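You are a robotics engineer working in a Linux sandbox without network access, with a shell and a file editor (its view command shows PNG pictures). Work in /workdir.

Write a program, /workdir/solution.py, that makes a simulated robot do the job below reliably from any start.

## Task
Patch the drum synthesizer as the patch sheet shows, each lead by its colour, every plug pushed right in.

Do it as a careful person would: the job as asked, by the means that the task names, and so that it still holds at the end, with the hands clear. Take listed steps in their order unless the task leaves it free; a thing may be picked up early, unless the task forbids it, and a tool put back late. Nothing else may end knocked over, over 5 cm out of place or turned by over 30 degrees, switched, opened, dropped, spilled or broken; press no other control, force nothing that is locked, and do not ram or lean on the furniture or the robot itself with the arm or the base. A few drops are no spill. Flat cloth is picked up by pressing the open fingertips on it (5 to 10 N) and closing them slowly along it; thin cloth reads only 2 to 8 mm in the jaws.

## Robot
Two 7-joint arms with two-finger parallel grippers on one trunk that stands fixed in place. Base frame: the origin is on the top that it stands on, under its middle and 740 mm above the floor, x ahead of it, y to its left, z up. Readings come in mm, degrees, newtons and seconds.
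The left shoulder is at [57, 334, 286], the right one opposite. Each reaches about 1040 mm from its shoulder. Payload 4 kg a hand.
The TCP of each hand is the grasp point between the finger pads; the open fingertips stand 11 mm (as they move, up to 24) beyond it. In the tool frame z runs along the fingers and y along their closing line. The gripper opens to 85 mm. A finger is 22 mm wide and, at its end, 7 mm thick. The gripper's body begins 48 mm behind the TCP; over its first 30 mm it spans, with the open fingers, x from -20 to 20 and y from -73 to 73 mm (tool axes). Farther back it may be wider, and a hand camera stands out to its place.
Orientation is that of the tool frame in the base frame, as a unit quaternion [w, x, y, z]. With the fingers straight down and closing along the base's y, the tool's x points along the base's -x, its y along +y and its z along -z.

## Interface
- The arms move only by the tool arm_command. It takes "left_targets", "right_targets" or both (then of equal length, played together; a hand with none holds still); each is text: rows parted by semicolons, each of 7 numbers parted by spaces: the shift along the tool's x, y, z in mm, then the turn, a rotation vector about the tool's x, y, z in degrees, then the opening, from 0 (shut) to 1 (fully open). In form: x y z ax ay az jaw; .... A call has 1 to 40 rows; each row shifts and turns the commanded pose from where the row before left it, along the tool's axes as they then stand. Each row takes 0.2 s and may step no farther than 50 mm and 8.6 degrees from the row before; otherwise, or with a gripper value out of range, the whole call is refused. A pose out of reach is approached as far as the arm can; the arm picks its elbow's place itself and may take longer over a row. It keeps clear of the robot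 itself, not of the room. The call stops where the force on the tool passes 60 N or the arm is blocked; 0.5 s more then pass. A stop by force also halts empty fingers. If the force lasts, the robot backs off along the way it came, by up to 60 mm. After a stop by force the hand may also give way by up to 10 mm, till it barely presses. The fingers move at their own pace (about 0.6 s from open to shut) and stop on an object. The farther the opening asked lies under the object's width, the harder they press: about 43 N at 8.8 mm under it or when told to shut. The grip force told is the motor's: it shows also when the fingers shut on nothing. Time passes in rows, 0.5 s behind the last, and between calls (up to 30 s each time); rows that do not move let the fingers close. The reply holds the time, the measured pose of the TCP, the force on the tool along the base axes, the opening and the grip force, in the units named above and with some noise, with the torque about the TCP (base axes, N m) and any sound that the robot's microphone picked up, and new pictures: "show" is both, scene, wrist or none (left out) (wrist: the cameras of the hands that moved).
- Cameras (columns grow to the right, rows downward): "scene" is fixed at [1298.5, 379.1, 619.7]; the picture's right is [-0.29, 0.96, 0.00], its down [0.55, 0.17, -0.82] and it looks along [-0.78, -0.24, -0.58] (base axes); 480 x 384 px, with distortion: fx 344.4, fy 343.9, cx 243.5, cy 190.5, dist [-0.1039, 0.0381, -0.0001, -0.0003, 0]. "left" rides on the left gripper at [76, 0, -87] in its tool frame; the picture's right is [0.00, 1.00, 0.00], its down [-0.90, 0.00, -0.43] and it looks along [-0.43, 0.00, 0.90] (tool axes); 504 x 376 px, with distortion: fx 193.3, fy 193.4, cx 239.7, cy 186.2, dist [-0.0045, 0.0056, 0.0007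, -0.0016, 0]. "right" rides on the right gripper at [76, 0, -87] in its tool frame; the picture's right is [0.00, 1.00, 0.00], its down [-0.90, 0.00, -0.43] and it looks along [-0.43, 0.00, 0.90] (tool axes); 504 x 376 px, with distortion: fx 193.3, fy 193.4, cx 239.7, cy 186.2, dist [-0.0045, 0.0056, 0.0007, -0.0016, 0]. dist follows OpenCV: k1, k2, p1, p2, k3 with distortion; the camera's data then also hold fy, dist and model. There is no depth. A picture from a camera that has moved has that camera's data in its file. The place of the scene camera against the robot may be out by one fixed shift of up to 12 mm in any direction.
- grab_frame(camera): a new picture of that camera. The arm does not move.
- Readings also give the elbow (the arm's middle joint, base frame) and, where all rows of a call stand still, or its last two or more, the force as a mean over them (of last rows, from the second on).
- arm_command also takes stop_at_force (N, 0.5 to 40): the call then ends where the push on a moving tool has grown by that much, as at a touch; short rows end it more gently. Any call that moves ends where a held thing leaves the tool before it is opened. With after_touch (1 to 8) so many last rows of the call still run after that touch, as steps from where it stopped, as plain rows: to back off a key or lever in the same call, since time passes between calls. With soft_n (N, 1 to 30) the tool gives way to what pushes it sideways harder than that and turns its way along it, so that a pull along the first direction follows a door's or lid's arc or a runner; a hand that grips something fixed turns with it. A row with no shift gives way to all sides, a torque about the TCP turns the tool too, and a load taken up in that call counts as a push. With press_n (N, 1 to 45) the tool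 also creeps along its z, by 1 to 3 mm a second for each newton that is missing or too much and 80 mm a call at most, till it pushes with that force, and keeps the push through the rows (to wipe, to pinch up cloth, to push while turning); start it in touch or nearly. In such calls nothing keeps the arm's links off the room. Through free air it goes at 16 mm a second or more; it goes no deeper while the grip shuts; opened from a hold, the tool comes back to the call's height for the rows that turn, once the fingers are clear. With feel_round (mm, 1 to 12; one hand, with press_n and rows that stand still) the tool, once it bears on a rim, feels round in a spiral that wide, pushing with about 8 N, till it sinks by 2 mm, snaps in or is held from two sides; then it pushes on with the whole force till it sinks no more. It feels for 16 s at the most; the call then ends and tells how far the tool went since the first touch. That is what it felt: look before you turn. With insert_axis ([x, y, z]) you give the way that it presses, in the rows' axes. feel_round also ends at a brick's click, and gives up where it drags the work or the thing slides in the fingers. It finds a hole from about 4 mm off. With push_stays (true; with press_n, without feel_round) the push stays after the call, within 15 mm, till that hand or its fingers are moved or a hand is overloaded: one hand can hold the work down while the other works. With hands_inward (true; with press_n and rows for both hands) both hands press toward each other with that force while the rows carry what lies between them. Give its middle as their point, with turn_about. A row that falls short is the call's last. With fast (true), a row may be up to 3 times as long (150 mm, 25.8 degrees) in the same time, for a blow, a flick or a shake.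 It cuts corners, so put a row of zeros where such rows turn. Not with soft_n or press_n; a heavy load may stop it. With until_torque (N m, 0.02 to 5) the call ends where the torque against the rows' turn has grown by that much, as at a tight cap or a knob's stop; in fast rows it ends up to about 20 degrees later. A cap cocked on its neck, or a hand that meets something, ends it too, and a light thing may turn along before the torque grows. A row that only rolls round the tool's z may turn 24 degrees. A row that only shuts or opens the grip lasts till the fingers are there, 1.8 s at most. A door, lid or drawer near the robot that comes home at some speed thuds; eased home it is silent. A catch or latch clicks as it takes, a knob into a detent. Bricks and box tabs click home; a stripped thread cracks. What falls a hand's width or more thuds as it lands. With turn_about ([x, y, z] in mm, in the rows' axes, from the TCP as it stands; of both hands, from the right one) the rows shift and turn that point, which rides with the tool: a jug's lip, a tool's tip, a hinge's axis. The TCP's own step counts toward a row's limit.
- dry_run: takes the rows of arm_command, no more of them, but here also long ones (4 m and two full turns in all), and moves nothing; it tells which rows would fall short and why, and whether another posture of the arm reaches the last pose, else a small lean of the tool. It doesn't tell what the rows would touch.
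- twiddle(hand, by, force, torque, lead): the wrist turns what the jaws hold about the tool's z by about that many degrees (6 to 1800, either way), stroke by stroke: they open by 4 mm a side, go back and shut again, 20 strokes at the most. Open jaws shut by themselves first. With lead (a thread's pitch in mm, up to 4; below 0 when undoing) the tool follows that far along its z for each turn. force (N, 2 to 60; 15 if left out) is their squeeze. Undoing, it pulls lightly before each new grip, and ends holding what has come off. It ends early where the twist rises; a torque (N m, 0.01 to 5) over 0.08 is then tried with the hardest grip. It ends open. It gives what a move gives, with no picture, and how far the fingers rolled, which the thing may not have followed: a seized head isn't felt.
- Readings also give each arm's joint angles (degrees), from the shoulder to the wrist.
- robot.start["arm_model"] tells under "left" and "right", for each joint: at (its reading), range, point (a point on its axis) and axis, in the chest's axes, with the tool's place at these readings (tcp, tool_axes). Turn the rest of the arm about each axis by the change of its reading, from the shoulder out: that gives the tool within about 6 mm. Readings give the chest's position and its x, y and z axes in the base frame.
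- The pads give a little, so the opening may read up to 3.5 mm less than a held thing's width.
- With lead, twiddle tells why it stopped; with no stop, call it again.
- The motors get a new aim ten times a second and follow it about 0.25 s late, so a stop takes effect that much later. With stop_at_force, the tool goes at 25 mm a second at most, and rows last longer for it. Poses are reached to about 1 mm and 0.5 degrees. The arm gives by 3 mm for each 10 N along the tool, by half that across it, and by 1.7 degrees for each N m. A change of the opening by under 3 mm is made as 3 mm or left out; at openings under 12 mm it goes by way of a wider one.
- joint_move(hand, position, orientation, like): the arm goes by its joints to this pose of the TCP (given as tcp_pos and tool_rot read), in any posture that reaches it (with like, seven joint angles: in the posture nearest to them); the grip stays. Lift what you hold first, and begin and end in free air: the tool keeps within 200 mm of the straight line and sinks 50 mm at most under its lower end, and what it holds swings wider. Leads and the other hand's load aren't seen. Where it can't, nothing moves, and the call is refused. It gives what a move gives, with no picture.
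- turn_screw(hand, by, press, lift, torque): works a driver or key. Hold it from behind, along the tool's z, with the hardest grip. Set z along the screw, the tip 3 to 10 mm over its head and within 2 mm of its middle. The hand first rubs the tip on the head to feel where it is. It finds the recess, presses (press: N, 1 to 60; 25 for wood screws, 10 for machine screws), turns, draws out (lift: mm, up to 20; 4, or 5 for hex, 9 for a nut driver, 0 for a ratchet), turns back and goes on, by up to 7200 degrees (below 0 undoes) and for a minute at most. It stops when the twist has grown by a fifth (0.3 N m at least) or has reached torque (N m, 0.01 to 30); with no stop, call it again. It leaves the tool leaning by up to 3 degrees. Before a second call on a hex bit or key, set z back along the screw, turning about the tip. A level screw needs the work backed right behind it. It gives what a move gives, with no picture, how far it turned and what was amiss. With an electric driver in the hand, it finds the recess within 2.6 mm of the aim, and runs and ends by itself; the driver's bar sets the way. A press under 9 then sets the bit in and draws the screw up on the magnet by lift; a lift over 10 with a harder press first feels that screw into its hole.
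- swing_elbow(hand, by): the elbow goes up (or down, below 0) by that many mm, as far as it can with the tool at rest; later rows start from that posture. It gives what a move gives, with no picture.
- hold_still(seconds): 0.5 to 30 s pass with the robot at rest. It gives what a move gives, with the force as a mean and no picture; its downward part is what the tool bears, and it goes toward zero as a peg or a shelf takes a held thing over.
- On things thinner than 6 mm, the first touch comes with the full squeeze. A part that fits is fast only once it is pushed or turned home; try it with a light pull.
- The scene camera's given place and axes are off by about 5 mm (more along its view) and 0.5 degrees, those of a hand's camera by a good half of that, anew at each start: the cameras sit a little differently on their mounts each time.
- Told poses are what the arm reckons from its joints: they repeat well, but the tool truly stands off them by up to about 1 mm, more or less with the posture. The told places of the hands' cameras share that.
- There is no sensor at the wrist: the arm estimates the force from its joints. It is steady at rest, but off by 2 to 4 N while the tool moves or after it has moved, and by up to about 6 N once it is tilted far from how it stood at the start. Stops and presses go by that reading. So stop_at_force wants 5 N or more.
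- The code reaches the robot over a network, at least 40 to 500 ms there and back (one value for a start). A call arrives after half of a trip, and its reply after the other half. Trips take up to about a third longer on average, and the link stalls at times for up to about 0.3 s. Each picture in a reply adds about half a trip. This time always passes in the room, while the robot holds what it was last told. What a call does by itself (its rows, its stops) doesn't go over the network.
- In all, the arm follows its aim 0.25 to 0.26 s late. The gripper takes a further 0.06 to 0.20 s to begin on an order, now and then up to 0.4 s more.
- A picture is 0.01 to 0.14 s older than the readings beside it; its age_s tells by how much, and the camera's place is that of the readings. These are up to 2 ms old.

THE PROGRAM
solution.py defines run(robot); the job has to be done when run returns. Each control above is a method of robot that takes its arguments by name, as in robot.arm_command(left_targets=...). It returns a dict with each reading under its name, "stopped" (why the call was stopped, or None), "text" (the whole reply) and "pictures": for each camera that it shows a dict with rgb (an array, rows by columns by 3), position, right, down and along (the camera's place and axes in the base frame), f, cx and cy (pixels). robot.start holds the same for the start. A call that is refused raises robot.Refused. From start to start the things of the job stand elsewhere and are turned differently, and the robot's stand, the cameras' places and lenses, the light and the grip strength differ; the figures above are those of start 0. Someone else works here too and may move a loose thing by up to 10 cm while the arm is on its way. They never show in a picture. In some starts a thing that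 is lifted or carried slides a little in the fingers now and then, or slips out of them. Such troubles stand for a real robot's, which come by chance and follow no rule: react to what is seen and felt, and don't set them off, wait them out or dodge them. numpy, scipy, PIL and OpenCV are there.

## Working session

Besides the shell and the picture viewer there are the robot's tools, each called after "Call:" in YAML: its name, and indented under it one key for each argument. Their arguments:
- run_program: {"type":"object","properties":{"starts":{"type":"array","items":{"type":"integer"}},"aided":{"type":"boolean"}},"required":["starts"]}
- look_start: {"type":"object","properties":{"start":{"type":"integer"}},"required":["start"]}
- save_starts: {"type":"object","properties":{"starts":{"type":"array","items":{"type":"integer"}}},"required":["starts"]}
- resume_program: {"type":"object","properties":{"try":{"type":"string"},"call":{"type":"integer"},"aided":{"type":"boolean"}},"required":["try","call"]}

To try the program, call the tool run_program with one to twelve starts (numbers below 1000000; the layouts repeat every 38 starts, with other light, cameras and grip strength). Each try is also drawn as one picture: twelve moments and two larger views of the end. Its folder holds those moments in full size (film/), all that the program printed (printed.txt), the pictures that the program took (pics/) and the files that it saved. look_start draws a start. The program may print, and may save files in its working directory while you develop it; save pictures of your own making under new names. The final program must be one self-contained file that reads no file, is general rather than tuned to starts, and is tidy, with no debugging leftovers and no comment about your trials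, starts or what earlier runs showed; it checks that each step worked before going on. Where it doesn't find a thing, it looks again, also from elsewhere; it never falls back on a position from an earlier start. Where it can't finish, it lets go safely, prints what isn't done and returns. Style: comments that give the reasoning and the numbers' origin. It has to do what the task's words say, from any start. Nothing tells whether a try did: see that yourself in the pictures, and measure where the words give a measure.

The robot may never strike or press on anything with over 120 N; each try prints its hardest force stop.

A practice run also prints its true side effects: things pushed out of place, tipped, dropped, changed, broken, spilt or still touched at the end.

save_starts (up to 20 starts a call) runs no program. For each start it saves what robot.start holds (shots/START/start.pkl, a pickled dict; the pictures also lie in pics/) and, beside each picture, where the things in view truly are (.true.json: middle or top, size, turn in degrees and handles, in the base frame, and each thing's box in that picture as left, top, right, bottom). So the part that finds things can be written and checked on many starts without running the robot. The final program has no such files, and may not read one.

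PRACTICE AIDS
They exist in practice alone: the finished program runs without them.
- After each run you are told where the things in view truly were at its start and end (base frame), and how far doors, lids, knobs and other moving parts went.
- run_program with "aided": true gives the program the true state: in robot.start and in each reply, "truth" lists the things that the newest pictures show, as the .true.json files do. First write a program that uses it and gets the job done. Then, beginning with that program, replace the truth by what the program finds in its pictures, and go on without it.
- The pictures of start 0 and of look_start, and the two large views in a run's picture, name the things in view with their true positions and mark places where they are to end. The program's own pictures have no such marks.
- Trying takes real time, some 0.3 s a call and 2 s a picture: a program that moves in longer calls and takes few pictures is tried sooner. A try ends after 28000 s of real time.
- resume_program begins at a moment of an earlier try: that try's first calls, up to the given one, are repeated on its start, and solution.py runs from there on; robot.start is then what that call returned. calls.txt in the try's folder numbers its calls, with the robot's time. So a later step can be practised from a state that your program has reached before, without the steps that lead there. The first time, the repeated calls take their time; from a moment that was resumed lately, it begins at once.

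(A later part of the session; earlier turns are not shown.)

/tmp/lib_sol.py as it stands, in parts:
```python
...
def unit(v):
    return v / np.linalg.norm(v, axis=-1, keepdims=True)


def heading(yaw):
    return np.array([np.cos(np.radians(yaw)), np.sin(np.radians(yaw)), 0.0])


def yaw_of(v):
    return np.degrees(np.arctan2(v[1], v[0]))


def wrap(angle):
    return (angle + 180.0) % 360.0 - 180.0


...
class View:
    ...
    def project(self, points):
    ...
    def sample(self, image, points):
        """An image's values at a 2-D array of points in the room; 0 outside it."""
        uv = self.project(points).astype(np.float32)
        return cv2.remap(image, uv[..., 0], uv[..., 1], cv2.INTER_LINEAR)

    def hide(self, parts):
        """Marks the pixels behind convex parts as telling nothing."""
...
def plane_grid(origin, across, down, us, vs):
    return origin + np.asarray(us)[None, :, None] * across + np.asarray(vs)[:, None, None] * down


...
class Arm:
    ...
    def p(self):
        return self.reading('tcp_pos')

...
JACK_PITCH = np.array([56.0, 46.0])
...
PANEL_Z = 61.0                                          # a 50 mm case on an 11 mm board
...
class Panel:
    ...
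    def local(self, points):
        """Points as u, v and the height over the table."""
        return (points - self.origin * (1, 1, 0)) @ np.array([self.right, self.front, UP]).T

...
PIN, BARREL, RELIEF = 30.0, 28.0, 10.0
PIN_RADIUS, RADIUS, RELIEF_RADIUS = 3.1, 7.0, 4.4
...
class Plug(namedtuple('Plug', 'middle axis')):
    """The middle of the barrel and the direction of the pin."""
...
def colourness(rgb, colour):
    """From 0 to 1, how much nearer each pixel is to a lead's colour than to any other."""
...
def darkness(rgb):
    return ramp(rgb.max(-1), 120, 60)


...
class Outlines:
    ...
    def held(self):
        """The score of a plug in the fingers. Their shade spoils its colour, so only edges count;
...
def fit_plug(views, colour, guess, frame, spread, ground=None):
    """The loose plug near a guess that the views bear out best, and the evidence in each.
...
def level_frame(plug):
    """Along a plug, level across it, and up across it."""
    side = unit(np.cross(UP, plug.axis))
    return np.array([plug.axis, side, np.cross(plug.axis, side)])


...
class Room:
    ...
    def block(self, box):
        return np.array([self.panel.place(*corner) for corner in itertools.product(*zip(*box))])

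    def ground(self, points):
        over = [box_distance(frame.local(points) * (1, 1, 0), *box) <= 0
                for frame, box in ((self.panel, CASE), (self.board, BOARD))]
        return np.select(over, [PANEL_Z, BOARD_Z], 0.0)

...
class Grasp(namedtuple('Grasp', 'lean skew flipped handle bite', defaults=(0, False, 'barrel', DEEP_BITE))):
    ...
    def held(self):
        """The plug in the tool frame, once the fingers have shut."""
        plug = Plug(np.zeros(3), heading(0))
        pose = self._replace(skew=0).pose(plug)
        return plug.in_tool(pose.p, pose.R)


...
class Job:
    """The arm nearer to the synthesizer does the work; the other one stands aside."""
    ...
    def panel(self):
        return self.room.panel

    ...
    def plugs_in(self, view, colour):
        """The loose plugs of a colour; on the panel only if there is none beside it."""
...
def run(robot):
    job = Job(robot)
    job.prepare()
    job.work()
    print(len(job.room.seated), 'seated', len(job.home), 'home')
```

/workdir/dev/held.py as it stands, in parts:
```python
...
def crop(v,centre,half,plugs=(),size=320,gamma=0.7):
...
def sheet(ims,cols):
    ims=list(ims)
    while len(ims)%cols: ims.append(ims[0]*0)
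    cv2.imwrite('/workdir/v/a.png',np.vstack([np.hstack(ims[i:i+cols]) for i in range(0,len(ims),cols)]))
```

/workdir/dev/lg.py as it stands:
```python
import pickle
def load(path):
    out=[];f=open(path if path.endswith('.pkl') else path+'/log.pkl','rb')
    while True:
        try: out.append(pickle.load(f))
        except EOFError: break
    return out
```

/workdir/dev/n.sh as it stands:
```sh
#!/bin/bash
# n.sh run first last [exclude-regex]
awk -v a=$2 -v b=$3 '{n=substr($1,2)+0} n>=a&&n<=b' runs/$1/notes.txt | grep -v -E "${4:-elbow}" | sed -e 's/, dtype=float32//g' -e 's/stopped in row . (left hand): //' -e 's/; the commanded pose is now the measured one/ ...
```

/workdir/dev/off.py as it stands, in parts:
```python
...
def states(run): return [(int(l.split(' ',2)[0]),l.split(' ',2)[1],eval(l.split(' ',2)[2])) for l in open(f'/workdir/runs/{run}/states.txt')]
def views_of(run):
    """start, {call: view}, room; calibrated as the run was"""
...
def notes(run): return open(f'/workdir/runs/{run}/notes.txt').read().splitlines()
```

```bash
cd /workdir; for r in 0 1 4 7 10 14 19 25 28 31; do echo -n "$r: "; grep -E " (entry|press|boost|comb) " runs/022_start$r/notes.txt | sed 's/[][]/ /g' | awk '$3=="entry"{e=sprintf("%s%s d%.0f%s",substr($4,2,1),substr($5,1,1),-$9,($0~/snap/)?"S":"")} $3=="press"{printf "| %s t%.1f>%.1f%s ",e,$4,$6,($0~/snap/)?"S":"";e=""} $3=="boost"{printf "b%.1f@%.0f ",$4,$8} $3=="comb"{printf "comb "}'; echo; done
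```

```text
0: | 12 d19 t9.7>-0.1S | 20 d17 t11.1>-0.3S | 21 d18 t11.2>10.0 b-0.5@31 | 31 d18 t11.5>10.1 b9.8@48 b3.9@7 comb |  t3.7>-0.4 | 11 d20 t9.3>-0.8S | 30 d18 t10.8>10.7 b-0.4@30 | 22 d18 t11.1>10.8 b-0.9@32 | 33 d17 t11.0>11.4 b-0.7@32 | 10 d25 t6.3>-0.4S | 00 d20 t10.2>-0.6S | 23 d17 t12.1>11.4 b-0.5@33 | 01 d18 t10.8>-0.5S 
1: | 12 d29S t0.0>-0.5 | 20 d18 t11.4>10.4 b-0.1@32 | 21 d18 t10.5>10.2 b-0.1@32 | 31 d24 t5.3>0.2S | 11 d22 t9.3>0.0S | 30 d17 t12.1>11.9 b0.0@31 | 22 d18 t10.5>0.0S | 33 d19 t8.9>0.1S | 10 d26 t4.7>-0.2S | 00 d19 t10.4>-0.3S | 23 d17 t12.4>11.8 b10.4@45 b-0.2@37 | 01 d17 t11.8>-0.2S 
4: | 12 d24 t3.6>-1.4S | 20 d18 t8.9>-2.0S | 21 d19 t10.3>-1.3S | 31 d19 t9.9>9.3 b1.0@3 | 11 d22 t6.7>-1.4S | 30 d19 t9.1>-1.5S | 22 d18 t10.4>9.8 b-1.9@-1 | 33 d19 t8.3>-0.1 | 10 d18 t10.0>-1.9S | 00 d20 t8.8>-1.4S | 23 d18 t9.7>9.3 b-1.9@0 | 01 d17 t10.6>8.4 b-1.7@30 
7: | 12 d18 t11.0>10.9 b-0.4@32 | 20 d26 t5.7>-0.4S | 21 d19 t10.5>-0.1S | 31 d20 t10.1>9.7 b1.7@5 | 11 d19 t10.0>-0.5S | 30 d18 t11.8>11.2 b-0.4@31 | 22 d19 t13.8>12.5 b1.9@34 comb |  t-0.7>-0.5 | 33 d18 t11.2>11.2 b9.5@45 b0.7@37 | 10 d19 t11.0>-0.5S | 23 d15 t12.1>-0.5S | 01 d15 t10.6>-0.4S | 00 d28 t7.3>-0.6S 
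10: | 12 d17 t10.7>10.8 b-0.8@30 | 20 d24 t4.8>-0.7S | 21 d20 t9.9>-0.7S | 31 d18 t9.9>10.2 b0.2@34 | 11 d19 t9.4>-0.6S | 30 d20 t9.1>-0.6S | 22 d18 t9.8>9.9 b-0.7@3 | 10 d20 t10.8>10.2 b-0.8@29 | 00 d18 t10.7>9.8 b-0.6@29 | 23 d18 t10.0>-0.5S | 01 d17 t10.1>-0.4S 
14: | 12 d18 t10.6>10.5 b-0.6@32 | 20 d19 t9.6>-0.7S | 21 d18 t10.0>-0.7S | 31 d18 t10.8>9.6 b-0.9@34 | 11 d19 t9.3>-0.4S | 30 d18 t10.2>10.7 b-0.8@32 | 22 d17 t11.4>11.2 b-0.5@33 | 33 d17 t11.1>10.6 b-0.7@34 | 10 d30S t-0.7>-0.7 | 00 d20 t8.2>-1.3S | 23 d18 t10.5>9.8 b-0.7@34 | 01 d16 t11.0>10.1 b-0.6@31 
19: | 12 d18 t10.8>-0.6S | 20 d19 t9.8>-0.5S | 21 d28S t-0.3>-0.5 | 31 d20 t10.4>-0.5S | 11 d19 t10.4>-0.6S | 30 d20 t9.0>-0.5S | 22 d17 t11.6>-0.1S | 33 d27 t4.9>-0.4S | 10 d18 t11.2>-0.2S | 00 d20 t11.2>-0.5S | 23 d18 t11.6>-0.3S | 01 d18 t10.8>-0.5S 
25: | 12 d19 t9.9>9.7 b-0.6@32 | 20 d18 t10.5>9.3 b-1.0@34 | 21 d24 t4.4>-0.5S | 31 d20 t8.8>-0.8S | 11 d18 t10.3>-0.7S | 30 d19 t9.4>8.2 b-0.5@39 | 22 d17 t10.9>10.8 b-0.5@34 | 33 d17 t11.2>11.2 b-0.9@32 | 10 d24 t7.8>-0.9S | 00 d19 t10.8>10.1 b-0.6@0 | 23 d18 t10.1>9.4 b-0.7@34 | 01 d17 t10.9>-0.7S 
28: | 12 d19 t8.6>-0.9S | 20 d29S t-1.1>-0.8 | 21 d20 t10.0>-1.0S | 31 d20 t8.3>0.4 | 11 d18 t10.3>0.7S | 30 d18 t10.2>-1.0S | 22 d18 t10.3>-0.9S | 33 d26 t5.9>0.9 | 10 d18 t11.4>10.8 b9.4@47 b-1.0@33 | 00 d18 t10.7>-0.6S | 23 d19 t8.8>-1.0S 
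31: | 12 d26 t4.0>-0.6S | 20 d17 t10.2>-0.3S | 21 d18 t10.8>10.2 b-0.5@32 | 31 d18 t10.3>10.3 b-0.3@30 | 11 d19 t9.7>-0.8S | 30 d18 t10.3>10.1 b-0.5@34 | 22 d18 t11.1>10.7 b-0.5@33 | 33 d17 t10.4>10.6 b2.0@35 comb |  t3.5>2.3 comb |  t2.5>1.2 comb |  t3.2>-0.5 | 10 d18 t10.8>-0.3S | 00 d18 t11.3>-0.3S | 23 d17 t11.2>-0.3S | 01 d17 t11.8>-0.3S 
```

```bash
cd /workdir; cat > /tmp/t.py <<'E'
exec(open('/workdir/dev/held.py').read())
def go(run,calls,colour):
    st,B,room=views_of(run);S=states(run);P=room.panel;ims=[]
    for n in calls:
        v=B[n];d=[s for s in S if s[0]<=n][-1][2];room.seated=d['seated']
        T=[(P.local(np.array(t['centre'])).round(),t['tilt'],np.array(t['centre'])) for t in v.truth if 'plug' in t['name'] and not(62<t['centre'][2]<72 and t['tilt']<10)]
        j=Job.__new__(Job);j.room=room
        F=j.plugs_in(v,colour)
        print(run[9:],n,'cam',P.local(v.position).round(),'true',[t[:2] for t in T],'found',[(P.local(p.middle).round(),round(wrap(yaw_of(p.axis)-P.yaw+90))) for p in F])
        for t in T:
            w=copy.copy(v);w.rgb=v.rgb*(0.5+0.5*v.seen[...,None]);ims.append(crop(w,t[2],45,F,230,0.9))
    return ims
ims=go('022_start28',[560,583,590,593,600,621,708],'white')+go('022_start14',[c for c in views_of('022_start14')[1] if 575<c<607],'white')
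sheet(ims,7)
E
python /tmp/t.py; dev/n.sh 022_start19 498 612 'elbow|follow|held' 170 | head -20
```

```text
28 560 cam [ 87.  28. 279.] true [(array([ 217., -105.,   19.]), 61)] found [(array([ 71., -81.,  17.]), 107), (array([ -6., -23.,  67.]), 80), (array([176., 115.,  66.]), -109)]
28 583 cam [ -41. -146.  338.] true [(array([ 217., -105.,   19.]), 61)] found [(array([ 227., -100.,    7.]), 116)]
28 590 cam [ 46. -71. 280.] true [(array([ 217., -105.,   19.]), 61)] found [(array([ 68., -38.,  68.]), 61)]
28 593 cam [ 143. -167.  289.] true [(array([ 217., -105.,   19.]), 61)] found [(array([ 213., -100.,   16.]), 118)]
28 600 cam [ 71. -81. 279.] true [(array([ 217., -105.,   19.]), 61)] found [(array([176., -29.,  68.]), -71), (array([ 67., -37.,  69.]), 53), (array([20., 40., 67.]), 106)]
28 621 cam [-41. -54. 280.] true [(array([ 217., -105.,   19.]), 61)] found [(array([239., -25.,   6.]), -83), (array([209.,  95.,  15.]), 79)]
28 708 cam [ 88.  28. 279.] true [(array([ 217., -105.,   19.]), 61)] found [(array([ 72., -81.,  17.]), 107), (array([177., 116.,  65.]), -109)]
14 588 cam [ 83.  24. 273.] true [(array([ 228., -107.,   17.]), 67)] found [(array([ 32., -79.,  17.]), -97)]
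14 593 cam [ 14.  65. 234.] true [(array([ 228., -107.,   17.]), 67)] found [(array([ 44., -94.,  17.]), -99), (array([ 33., -56.,  66.]), -100)]
14 600 cam [  38. -116.  274.] true [(array([ 228., -107.,   17.]), 67)] found [(array([ 233., -104.,    6.]), 110)]
#498 955s plan direct 0 Grasp(lean=63, skew=0, flipped=False, handle='barrel', bite=(6.336603293700232))
#503 972s take red [264.6 -57.8 7. ] [ 98.8 -15.2 -0.2] [ 0.8 0.1 -0. ] [3.2]
#506 978s grip 14.00 32.9 6.78 [ 0.1 -0.2 -0.4] [-1.1 0.1 -0.2]
#519 985s TROUBLE red there is no way to the jack
#521 985s lay [310. -30. 7.] 0.00 25
#522 989s stop the arm was blocked (upper arm on someth [393.5 541.6 89.4] -2.37 62.51 [-1.8 -0.5 -1.8] to [407.3 551. 90. ]
#526 999s stop F [407.8 549.8 25.8] 0.79 63.50 [-1.8 -1. 0.3] to [407.3 551. 21.6]
#527 1000s stop F [408. 549.8 25.7] 0.65 63.50 [-1.9 -1. 0. ] to [407.3 551. 21.6]
#540 1010s stop reach, approached as far as the arm can: row 3 (row 3 [408.6 551.6 104.4] 0.55 63.60 [-1.2 -1.3 -1.3] to [407.8 550. 115.6]
#541 1012s === step red
#582 1012s TROUBLE red no loose red plug is in sight
#593 1018s stop reach, approached as far as the arm can: row 1 (row 1 [408.6 551.9 116. ] 0.13 63.60 [-1.8 -1.7 -2.2] to [408.6 551.9 146.1]
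#594 1020s === step red
#601 1028s seen red [(([321., -76., 8.]), -4, -2, ([3.1, 3.2])), (([307., -29., 7.]), 7, -1, ([3.1, 2.9]))]
#603 1028s plan direct 0 Grasp(lean=63, skew=-20, flipped=False, handle='barrel', bite=(6.535631939926946))
#608 1038s take red [307.2 -28. 7.3] [99. 13.9 1.6] [ 0.9 -0.1 0. ] [3.]
#611 1048s grip 19.90 33.1 6.18 [ 0.1 -0.2 0.3] [-0.9 0.8 -0.4]
#612 1050s TROUBLE red the plug is not in the fingers
```

View /workdir/v/a.png

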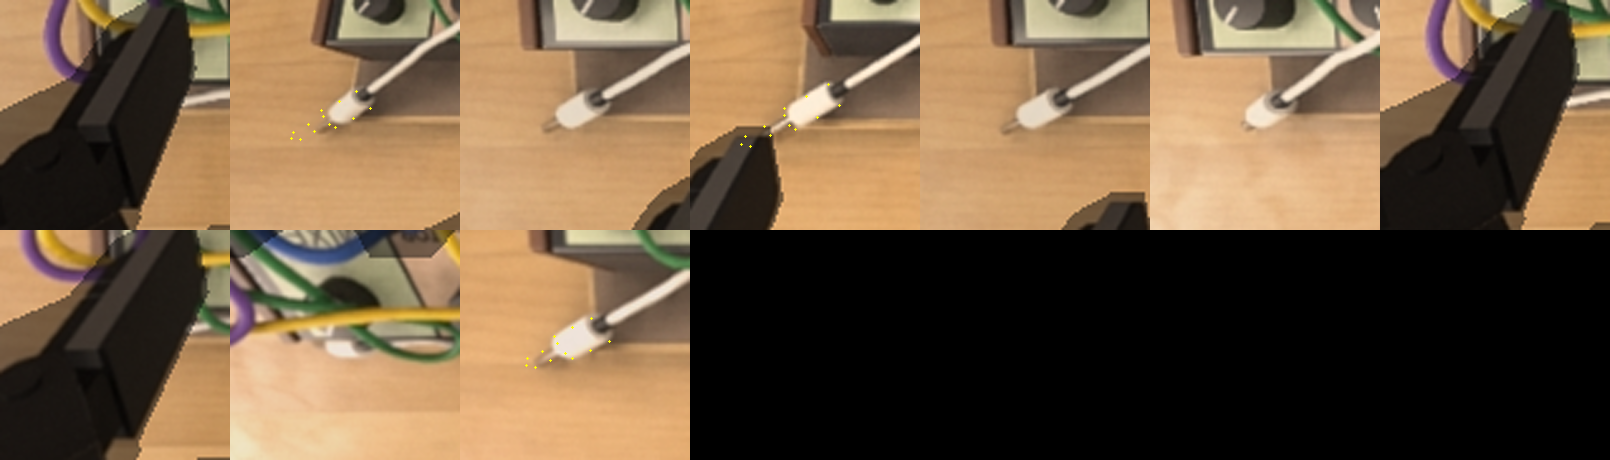

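```bash
cd /workdir; cat > dev/mkfind.py <<'E'
exec(open('/workdir/dev/off.py').read())
import re
out=[]
for run in sys.argv[2:]:
    st,B,room=views_of(run);S=states(run);P=room.panel;N=notes(run);last={}
    for n,v in B.items():
        for t in v.truth or []:
            if 'plug' not in t['name'] and 'lead' not in t['name']:
                c=np.array(t['centre']);k=t['name']
                if k in last and np.linalg.norm(c-last[k])>3 and 'knob' not in k: print(run,n,k,last[k],c)
                last[k]=c
    for i,(n,col,d) in enumerate(S):
        end=S[i+1][0] if i+1<len(S) else 10**9
        stop=min([int(l.split()[0][1:]) for l in N if l.startswith('#') and l.split()[2] in('plan','TROUBLE') and n<int(l.split()[0][1:])<=end]+[end])
        for m,v in B.items():
            if n<m<=stop and v.name=='left':
                T=[(np.array(t['centre']),t['tilt']) for t in v.truth if 'plug' in t['name'] and not(62<t['centre'][2]<72 and t['tilt']<10)]
                out.append((run,m,col,d['seated'],T))
pickle.dump(out,open(sys.argv[1],'wb'));print(len(out),set(last))
E
python dev/mkfind.py /tmp/find22.pkl $(ls runs | grep ^022)
```

```text
416 set()
```

```bash
cd /workdir; python - <<'E'
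exec(open('/workdir/dev/off.py').read())
import collections
L=load('/workdir/runs/022_start0')
print(collections.Counter(t['name'] for t in L[0][2]['truth']))
for run in sorted(glob.glob('/workdir/runs/022*')):
    L=load(run);last={}
    for i,(n,k,r) in enumerate(L):
        for t in r.get('truth') or []:
            if t['name']!='synth lead plug':
                c=np.array(t['centre']);key=(t['name'],tuple(t['size']))
                if 'lead' in t['name']: continue
                if key in last and np.linalg.norm(c-last[key])>3: print(run[-10:],i,key,last[key],c)
                last[key]=c
print(last.keys())
E
tail -30 runs/022_start10/printed.txt | cut -c1-200
```

```text
Counter({'synth lead plug': 10, 'synth lead': 6})
16 troubles; 11 seated 11 home ; real 4529 cpu 174Traceback (most recent call last):
  File "<stdin>", line 10, in <module>
KeyError: 'size'
```

```bash
cd /workdir; for r in 0 1 4 7 10 14 19 25 28 31; do echo -n "$r: "; grep " follow " runs/022_start$r/notes.txt | sed 's/[][]/ /g' | awk '$4!="failed"{d=sqrt($6*$6+$7*$7); if(d>m)m=d; n++} $4=="failed"{f++} END{printf "max shift %.1f, ok %d failed %d\n",m,n,f}'; done; cat > dev/f2.py <<'E'
exec(open('/workdir/dev/held.py').read())
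import itertools as it
def fcases():
    D=pickle.load(open('/tmp/find22.pkl','rb'))
    for run,cs in it.groupby(D,lambda c:c[0]):
        st,B,room=views_of(run);seen=set()
        for _,m,col,seated,T in cs:
            v=B[m];key=(col,len(seated),*np.round(v.position/15),*[round(t[0][0]) for t in T])
            if key in seen: continue
            seen.add(key);room.seated=seated;yield run,m,col,room,v,T
E
cat > /tmp/t.py <<'E'
exec(open('/workdir/dev/f2.py').read())
import time
def cands(view,colour,ground):
    cell = 2.0
    span = np.arange(-150, 151) * cell
    grid = plane_grid(view.position * (1, 1, 0), heading(0), heading(90), span, span)
    grid[..., 2] = ground(grid) + RADIUS
    seen = view.sample(view.seen, grid)
    own = view.sample(colourness(view.rgb, colour), grid) * seen
    dark = view.sample(darkness(view.rgb), grid) * seen
    offsets = plane_grid(np.zeros(3), heading(0), heading(90), *[np.arange(-22, 23) * cell] * 2)
    def area(yaw, first, last, inner, outer):
        along, across = offsets @ heading(yaw), np.abs(offsets @ heading(yaw + 90))
        mask = (along >= first) & (along <= last) & (across >= inner) & (across <= outer)
        return mask.astype(np.float32) / mask.sum()
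    yaws, half, scores = np.arange(0, 360, 10), BARREL / 2, []
    for yaw in yaws:
        barrel = area(yaw, 2 - half, half - 2, 0, RADIUS - 1.5)
        flanks = area(yaw, -half, half, RADIUS + 2, RADIUS + 7)
        relief = area(yaw, -half - RELIEF + 1, -half - 2, 0, 2.5)
        pin = area(yaw, half + 2, half + 20, 0, 2.5)
        cord = area(yaw, -half - RELIEF - 16, -half - RELIEF - 2, 0, 2)
        scores.append(cv2.filter2D(own, -1, barrel - 0.7 * flanks - 0.3 * relief + 0.3 * cord)
                      + cv2.filter2D(dark, -1, 0.5 * relief - 0.25 * pin - 0.25 * flanks))
    score, direction = np.max(scores, 0), yaws[np.argmax(scores, 0)]
    peaks = np.argwhere((score == cv2.dilate(score, np.ones((7, 7)))) & (score > 0.55))
    return [(score[c],Plug(grid[c],heading(direction[c]))) for c in sorted(map(tuple, peaks), key=lambda at: -score[at])[:10]]
out=[]
for run,m,col,room,v,T in fcases():
    if int(run[9:])%2!=int(sys.argv[1]) or len(room.seated)%2==0 and col not in('white','red'): continue
    v.hide([room.sheet.corners] + [room.block(((u - 9, w - 9, PANEL_Z), (u + 9, w + 9, PANEL_Z + 38))) for u, w in (JACK_PITCH * jack for jack in room.seated)])
    for rank,(s,g) in enumerate(cands(v,col,room.ground)):
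        a,ea=fit_plug([v],col,g,level_frame(g),(2,2,1.5,5,3))
        sight=unit(g.middle-v.position);side=unit(np.cross(sight,g.axis));fr=np.array([np.cross(side,sight),side,sight])
        b,eb=fit_plug([v],col,g,fr,(2,2,8,5,15),room.ground(g.middle))
        def true(p):
            c=v.project(p.middle+10*p.axis);return min([(np.linalg.norm(v.project(t[0])-c)*np.linalg.norm(t[0]-v.position)/193,t[1]) for t in T]+[(99,0)])
        out.append((run,m,col,rank,s,ea[0],eb[0],true(a),true(b),float(room.ground(g.middle)),room.panel.local(g.middle)))
pickle.dump(out,open('/tmp/c%s.pkl'%sys.argv[1],'wb'))
E
time (python /tmp/t.py 0 & python /tmp/t.py 1; wait)
```

```text
0: max shift 3.1, ok 23 failed 3
1: max shift 1.6, ok 22 failed 4
4: max shift 3.4, ok 32 failed 1
7: max shift 1.7, ok 26 failed 0
10: max shift 3.8, ok 30 failed 0
14: max shift 2.0, ok 24 failed 2
19: max shift 2.1, ok 31 failed 3
25: max shift 4.8, ok 26 failed 0
28: max shift 4.1, ok 22 failed 0
31: max shift 3.1, ok 22 failed 2
real	6m13.029s
user	11m9.277s
sys	0m2.458s
```

```bash
cd /workdir; wc -l src/*.py; sed -n 1,330p src/60_job.py
```

```text
  226 src/10_core.py
  151 src/20_arm.py
  237 src/30_panel.py
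  283 src/40_leads.py
  124 src/50_room.py
  638 src/60_job.py
 1659 total


# ---------------------------------------------------------------------------
# The job
# ---------------------------------------------------------------------------

CLEAR_Z = 325.0                     # here the fingertips pass over a loop that stands upright
CARRY_Z = 190.0                     # lower, so that the lead's other plug is dragged less
HOVER = 80.0                        # a pin this far over the panel shows above most cords
LOOK_OPENING = 50.0
PRESS_OPENING = 10.5                # the fingers pass the relief and bear on the barrel's shoulder
ENTRY_PUSH = 12.0                   # N; more would turn the plug in the fingers where it misses
HOME_PUSH, HARDEST_PUSH = 45.0, 55.0    # N; the most that press_n gives, and just under the arm's own stop
GIVE = np.array([0.15, 0.15, 0.3])  # mm per N of a hand that points down, as the interface tells
DETENT = 16.0                       # the depth at which the jack's spring meets the pin
PROUD = 2.0                         # a cord under the barrel leaves it 4 mm proud


class Job:
    """The arm nearer to the synthesizer does the work; the other one stands aside."""

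    def __init__(self, robot):
        self.robot = robot
        readings = dict(robot.start)
        self.hand, self.idle = (Arm(robot, name, readings) for name in ('left', 'right'))
        self.room = None
        self.patch = {}             # colour: its two jacks
        self.whereabouts = {}       # colour: where to look first for its loose plugs
        self.tried = []             # where a plug was reached for, and by which of its parts
        self.setbacks = Counter()   # colour: the steps that seated no plug
        self.home = set()           # the jacks whose plugs were felt to be right in
        self.holding = None         # the colour and the grasp of the plug in the fingers

    @property
    def panel(self):
        return self.room.panel

    @property
    def front(self):
        return self.panel.yaw - 90

    def open_jacks(self, colour):
        return [jack for jack in self.patch[colour] if jack not in self.room.seated]

    # ----- getting about -----

    def move(self, *poses, step=48.0):
        """Follows a path: by feel where a pull on a cord would drag the synthesizer."""
        hand = self.hand
        path = trace([hand.pose, *map(hand.unwound, poses)], step, 8.0)
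        tethered = self.holding and self.room.anchors(self.holding[0])
        risky = [bool(tethered) or self.room.among_loops(pose) for pose in [hand.pose, *path]]
        for by_feel, legs in itertools.groupby(zip(path, risky, risky[1:]), lambda leg: leg[1] or leg[2]):
            stretch = [leg[0] for leg in legs]
            if not by_feel:
                hand.go(*stretch)
            elif not hand.feel(*stretch):
                raise Snag('something holds the hand back')

    def route(self, goal, height, via=()):
        """A clear way up, across and down that the arm can follow, or None."""
        hand = self.hand
        stops = [hand.pose, *map(hand.unwound, [*via, goal])]
        for z in height + np.arange(4) * 60:
            path = [stop.at_height(max(z, stop.p[2])) for stop in stops] + stops[-1:]
            if self.room.clear(trace(path, 30, 10), hand.opening, nudge=RADIUS):
                return path if hand.reaches(*path) else None
        return None

    def come_down(self, path):
        """Follows a route with the elbow raised for its last leg, to pass over the sheet."""
        self.move(*path[:-1])
        self.hand.lift_elbow()
        self.move(path[-1])

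    def empty_route(self, goal):
        """An empty hand goes over the loops rather than through them."""
        middle = trace([self.hand.pose, self.hand.unwound(goal)])
        crossing = any(self.room.among_loops(pose.at_height(max(pose.p[2], CARRY_Z))) for pose in middle[2:-2])
        return crossing and self.route(goal, CLEAR_Z) or self.route(goal, CARRY_Z - 40)

    def withdraw(self):
        """Rises out of the cords. One that has caught is given slack and shaken off."""
        hand = self.hand
        for swing, tilt in ((40, -20), (-80, 35), (90, -35), (-120, 20), (70, 0), (0, 0)):
            low = hand.pose.moved(UP * 30)
            # Over a far jack the wrist has to lean toward the robot to get up so high.
            out = heading(hand.outward(low.p))
            leaning = np.clip(low.pitch + 25 * np.sign(out @ heading(low.yaw)), -40, 60)
            tops = [Pose(low.at_height(max(CLEAR_Z, low.p[2])).p - out * back, low.yaw, pitch)
                    for back in (0, 30, 60, 100, 150) for pitch in (low.pitch, leaning)]
            top = next((top for top in tops if self.room.clear([top], hand.opening) and hand.reaches(low, top)), low)
            try:
                return self.move(low, top)
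            except Snag:
                here = hand.pose
                slack = here.moved(0.3 * (self.panel.middle - here.p)).at_height(max(here.p[2] - 50, PANEL_Z + 75))
                note('  hooked', here.p, hand.force)
                hand.feel(slack, slack._replace(yaw=here.yaw + swing, pitch=np.clip(here.pitch + tilt, -35, 35)))
        raise Snag('the hand is caught in a cord')

    def look_from(self, *stands):
        """A picture from the first place, yaw and pitch of the camera that can be reached, or None."""
        self.hand.opening = FULL_OPENING
        for stand in stands:
            if path := self.empty_route(Pose.placing(CAMERA, *stand)):
                self.move(*path)
                return self.hand.picture()
        return None

    # ----- the survey -----

    def scene(self):
        view = View('scene', self.robot.grab_frame(camera='scene')['pictures']['scene'])
        view.hide(self.hand.parts() + self.idle.parts())
        return view

    def find_panel(self, view):
        """Finds the synthesizer roughly, and brings one arm over it and the other out of the way."""
        _, panel = search_panel(view, (500, 0), 600, range(0, 360, 4), 4)
        if panel is None:
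            raise Trouble('the synthesizer is not in view')
        self.room = Room(panel)
        self.hand, self.idle = sorted((self.hand, self.idle),
                                      key=lambda arm: np.linalg.norm(arm.shoulder - panel.middle))
        aside = self.idle.shoulder + (420, 220 * np.sign(self.idle.shoulder[1]), 120)
        self.idle.call(self.idle.rows_along([self.idle.pose._replace(p=aside)]))
        if not self.hand.unfold(Pose.placing(CAMERA, panel.place(50, 60, 400), self.front - 90, 15)):
            raise Trouble('the synthesizer is out of reach')

    def calibrate(self):
        """Fixes the panel's pose and the camera's mount from views at several angles."""
        hand, side = self.hand, self.front - 90
        view = self.look_from((self.panel.place(84, 60, 290), side, 15))
        score, panel = search_panel(view or hand.picture(), self.panel.middle, 130, self.panel.yaw + np.arange(-12, 12.1), 2)
        if score < 0.4:
            raise Trouble('the synthesizer is not where it seemed to be')
        self.room = Room(panel)
        views = [view, self.look_from((panel.place(-50, 60, 230), side, -20)),
                 self.look_from((panel.place(84, 40, 270), self.front, 20))]
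        views = [view for view in views if view]
        for reach in (8, 3.5):
            sightings = [(view, jacks) for view in views if len(jacks := spot_jacks(view, panel, reach)) >= 4]
            if len(sightings) < 2:
                raise Trouble('the jacks were seen in too few pictures')
            panel, mount, miss = adjust(panel, sightings, MOUNT_ERROR)
        if miss > 0.6:
            raise Trouble('the pictures of the panel do not agree')
        self.room = Room(panel)
        hand.mount, hand.gains = hand.mount + mount, hand.gains * white_balance(views, panel)
        note('panel', score, panel.origin, panel.yaw, mount, miss)

    def read_sheet(self):
        looks = [functools.partial(self.look_from, (self.panel.place(u, 0, z), self.front, -25))
                 for u, z in ((-220, 380), (-170, 340))]
        for look in (looks[0], self.scene, looks[1], self.scene):
            view = look()
            score, sheet = search_sheet(view, self.panel) if view else (0, None)
            if score > 0.5:
                with contextlib.suppress(Trouble):
                    self.room.sheet, self.patch = sheet, read_patch(view, sheet)
                    return
        raise Trouble('the patch sheet could not be read')

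    def survey(self):
        view = View('scene', self.robot.start['pictures']['scene'])
        for attempt in range(3):
            for arm in (self.hand, self.idle):
                # Even after the 50 mm that a move by the joints may sink, this is above the sheet.
                arm.call(arm.rows_along([arm.pose.at_height(max(arm.p[2], 380 + 40 * attempt))]))
            try:
                self.find_panel(self.scene() if attempt else view)
                self.calibrate()
                return self.read_sheet()
            except Trouble as trouble:
                note('survey', trouble)
                if attempt == 2:
                    raise

    def follow_panel(self, view, target=None):
        """Sets the panel right by its empty jacks, for it may have been shifted; tells whether it could.

        Three jacks fix it anywhere. Where it stands as before, two will do, or the one aimed at.
        """
        empty = [jack for jack in JACKS if jack not in self.room.seated]

        def sightings():
            near = spot_jacks(view, self.panel, 4, empty)
            yield self.panel, near, 3
            yield self.panel, spot_jacks(view, self.panel, 12, empty), 3
            yield self.panel, near, 1 if target in near else 2
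            _, found = search_panel(view, self.panel.middle, 130, self.panel.yaw + np.arange(-40, 41, 2), 3)
            yield found, found and spot_jacks(view, found, 8, empty) or {}, 3

        for guess, jacks, least in sightings():
            if len(jacks) >= least:
                panel, _, miss = adjust(guess, [(view, jacks)])
                note('  follow', len(jacks), target in jacks, self.room.board.local(panel.middle)[:2] - DRAWING_MIDDLE, panel.yaw - self.room.board.yaw, miss)
                if miss < 0.6:
                    self.room.panel = panel
                    return True
        note('  follow failed')
        return False

    # ----- finding plugs -----

    def plugs_in(self, view, colour):
        """The loose plugs of a colour; on the panel only if there is none beside it."""
        room = self.room
        view.hide([room.sheet.corners] + [room.block(((u - 9, v - 9, PANEL_Z), (u + 9, v + 9, PANEL_Z + 38)))
                                          for u, v in (JACK_PITCH * jack for jack in room.seated)])
        beside = copy.copy(view)
        beside.seen = view.seen.copy()
        beside.hide([room.block(CASE)])
        return search_plugs(beside, colour, room.ground) or search_plugs(view, colour, room.ground)

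    def overlook(self, u, v):
        """A picture from above a place. A far place needs a hand that leans back more."""
        return self.look_from(*[(self.panel.place(u, v - pitch - 25, 280), self.front, pitch) for pitch in (20, 35, 50)])

    def look_across(self, plug):
        """A picture of a plug's side, which shows how it slopes; best from away from the case."""
        side = level_frame(plug)[1]
        sights = [sign * side * 150 - UP * height for height in (220, 270) for sign in (1, -1)]
        sights.sort(key=lambda sight: -sight[2] - np.linalg.norm((plug.middle - sight - self.panel.middle)[:2]) / 10)
        # The camera looks 25 degrees behind the fingers, which hide the picture's lower part.
        return self.look_from(*[
            (plug.middle - sight, self.front, np.degrees(np.arctan2(sight @ self.panel.front, -sight[2])) + 15)
            for sight in sights])

    def take_stock(self):
        """Notes where the leads lie, from a picture on each side of the synthesizer."""
        for place in ((330, 0), (-200, 110)):
            if view := self.overlook(*place):
                view.hide([self.room.block(CASE)])
                for colour in self.patch:
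                    known = self.room.lying.get(colour, [])
                    self.room.lying[colour] = known if len(known) == 2 else (self.plugs_in(view, colour) + known)[:2]
        self.whereabouts = {colour: np.mean([plug.middle for plug in plugs], 0)
                            for colour, plugs in self.room.lying.items() if plugs}
        note('stock', {c: [self.panel.local(p.middle)[:2].round().tolist() for p in P] for c, P in self.room.lying.items()})

    def find(self, colour):
        """Looks for the loose plugs of a lead, first where they last were."""
        room = self.room
        middle = self.panel.local(self.whereabouts.get(colour, self.panel.middle))[:2]
        places = [(-170, 110), (330, 20), (84, 70), (-170, -30), (330, -130), (300, 150), (84, 190), (-330, 110)]
        places.sort(key=lambda place: np.linalg.norm(place - middle))
        # A seated lead has drawn its other plug nearer.
        places.insert(0, np.clip(middle, (-150 if room.anchors(colour) else -230, -130), (340, 150)))
        for place in places:
            view = self.overlook(*place)
            guesses = self.plugs_in(view, colour)[:len(self.open_jacks(colour))] if view else []
            if guesses:
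                views = [view for view in (view, self.look_across(guesses[0])) if view]
                fits = [locate_plug(views, colour, guess, room.ground, 2) for guess in guesses]
                note('  seen', colour, [(self.panel.local(p.middle).round(), round(wrap(yaw_of(p.axis) - self.front)), round(np.degrees(np.arcsin(-p.axis[2]))), e.sum(1)) for p, e in fits])
                room.lying[colour] = [plug for plug, evidence in fits if convincing(evidence[0])]
                if room.lying[colour]:
                    self.whereabouts[colour] = room.lying[colour][-1].middle
                    return room.lying[colour]
        room.lying[colour] = []
        raise Trouble(f'no loose {colour} plug is in sight')

    # ----- taking and laying down -----

    def fitting(self, grasps, plug, least_bite, nudge=0.0):
        """The grasps in which the hand can come straight down onto a plug."""
        room = self.room
        for grasp in grasps:
            grasp = grasp.deepest(plug, room.ground)
            pose = grasp.pose(plug)
            if (grasp.bite >= least_bite and room.clear(trace([pose.moved(UP * 60), pose], 10)[::-1], grasp.opening, plug, nudge)
                    and room.clear([pose.moved(UP * 60)], LOOK_OPENING, plug)
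                    and room.sheet.distance(self.hand.forearm(pose)).min() > 65):
                yield grasp

    def yaws_for(self, held, jack, source):
        """The turns of the hand in which it can enter a plug, best first.

        The hand has to lean toward the robot to reach, but its last joint ends
        short of straight toward it. It stays on the side that the plug comes from.
        """
        place = self.panel.jack(jack)
        outward, ranked = self.hand.outward(place), []
        for sign, swing in itertools.product((-1, 1), range(80, 160, 15)):
            pose = upright(held, place - UP * (DETENT + 5), outward + sign * swing)
            if self.room.clear([pose], RELEASE_OPENING, nudge=RADIUS):
                turning = abs(sign * swing - wrap(yaw_of(source - place) - outward))
                ranked.append((abs(swing - 120) + 0.4 * turning - 3 * self.room.cord_clearance(pose), pose.yaw))
        return [yaw for _, yaw in sorted(ranked)]

    def direct_grasps(self, plug, jack, nudge):
        """The grasps from which a plug can go into its jack, best first."""
        grasps = [Grasp(lean, skew) for lean in (63, 58, 53, 48, 44) for skew in (0, 10, -10, 20, -20, 28, -28)]
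        grasps.sort(key=lambda grasp: abs(grasp.skew) - 1.5 * grasp.lean)
        return (grasp for grasp in self.fitting(grasps, plug, 5.5, nudge)
                if self.yaws_for(grasp.held(), jack, plug.middle))

    def staging_grasps(self, plug, handle, nudge):
        """The grasps that will do to lay a plug elsewhere."""
        grasps = [Grasp(lean, skew, flipped, handle) for lean in (0, 20, 40)[:3 if handle == 'barrel' else 2]
                  for flipped in (False, True) for skew in (0, 15, -15, 28, -28)]
        grasps.sort(key=lambda grasp: abs(grasp.skew) + abs(grasp.lean - 20) / 4)
        return self.fitting(grasps, plug, 2.5, nudge)

    def tries_at(self, place, way=None):
        return sum(np.linalg.norm(place - where) < 20 for where, how in self.tried if way in (None, how))

    def plan(self, plugs, jack):
        """Chooses a plug, whether it goes straight to the jack, a grasp, and the way there.

        A plug that lies badly is laid elsewhere first, by whichever part of it
        is free. What has been tried at one place comes last there.
        """
        ways = [('direct', 0), ('direct', 2.5)] + [(handle, nudge) for nudge in (0, 3, 7) for handle in HANDLES]
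        choices = sorted(itertools.product(ways, plugs), key=lambda choice: self.tries_at(choice[1].middle, choice[0][0]))
        self.hand.opening = LOOK_OPENING
        for (way, nudge), plug in choices:
            grasps = self.direct_grasps(plug, jack, nudge) if way == 'direct' else self.staging_grasps(plug, way, nudge)
            for grasp in itertools.islice(grasps, 10):
                pose = grasp.pose(plug)
                path = self.empty_route(pose.moved(UP * 60))
                # A few degrees are kept in hand for what the last look may change.
                if path and self.hand.reaches(*path, *[pose._replace(yaw=pose.yaw + swing) for swing in (-6, 6)]):
                    self.tried.append((plug.middle, way))
                    note('  plan', way, nudge, grasp)
                    return plug, way == 'direct', grasp, path
        raise Trouble('no plug can be taken')
```

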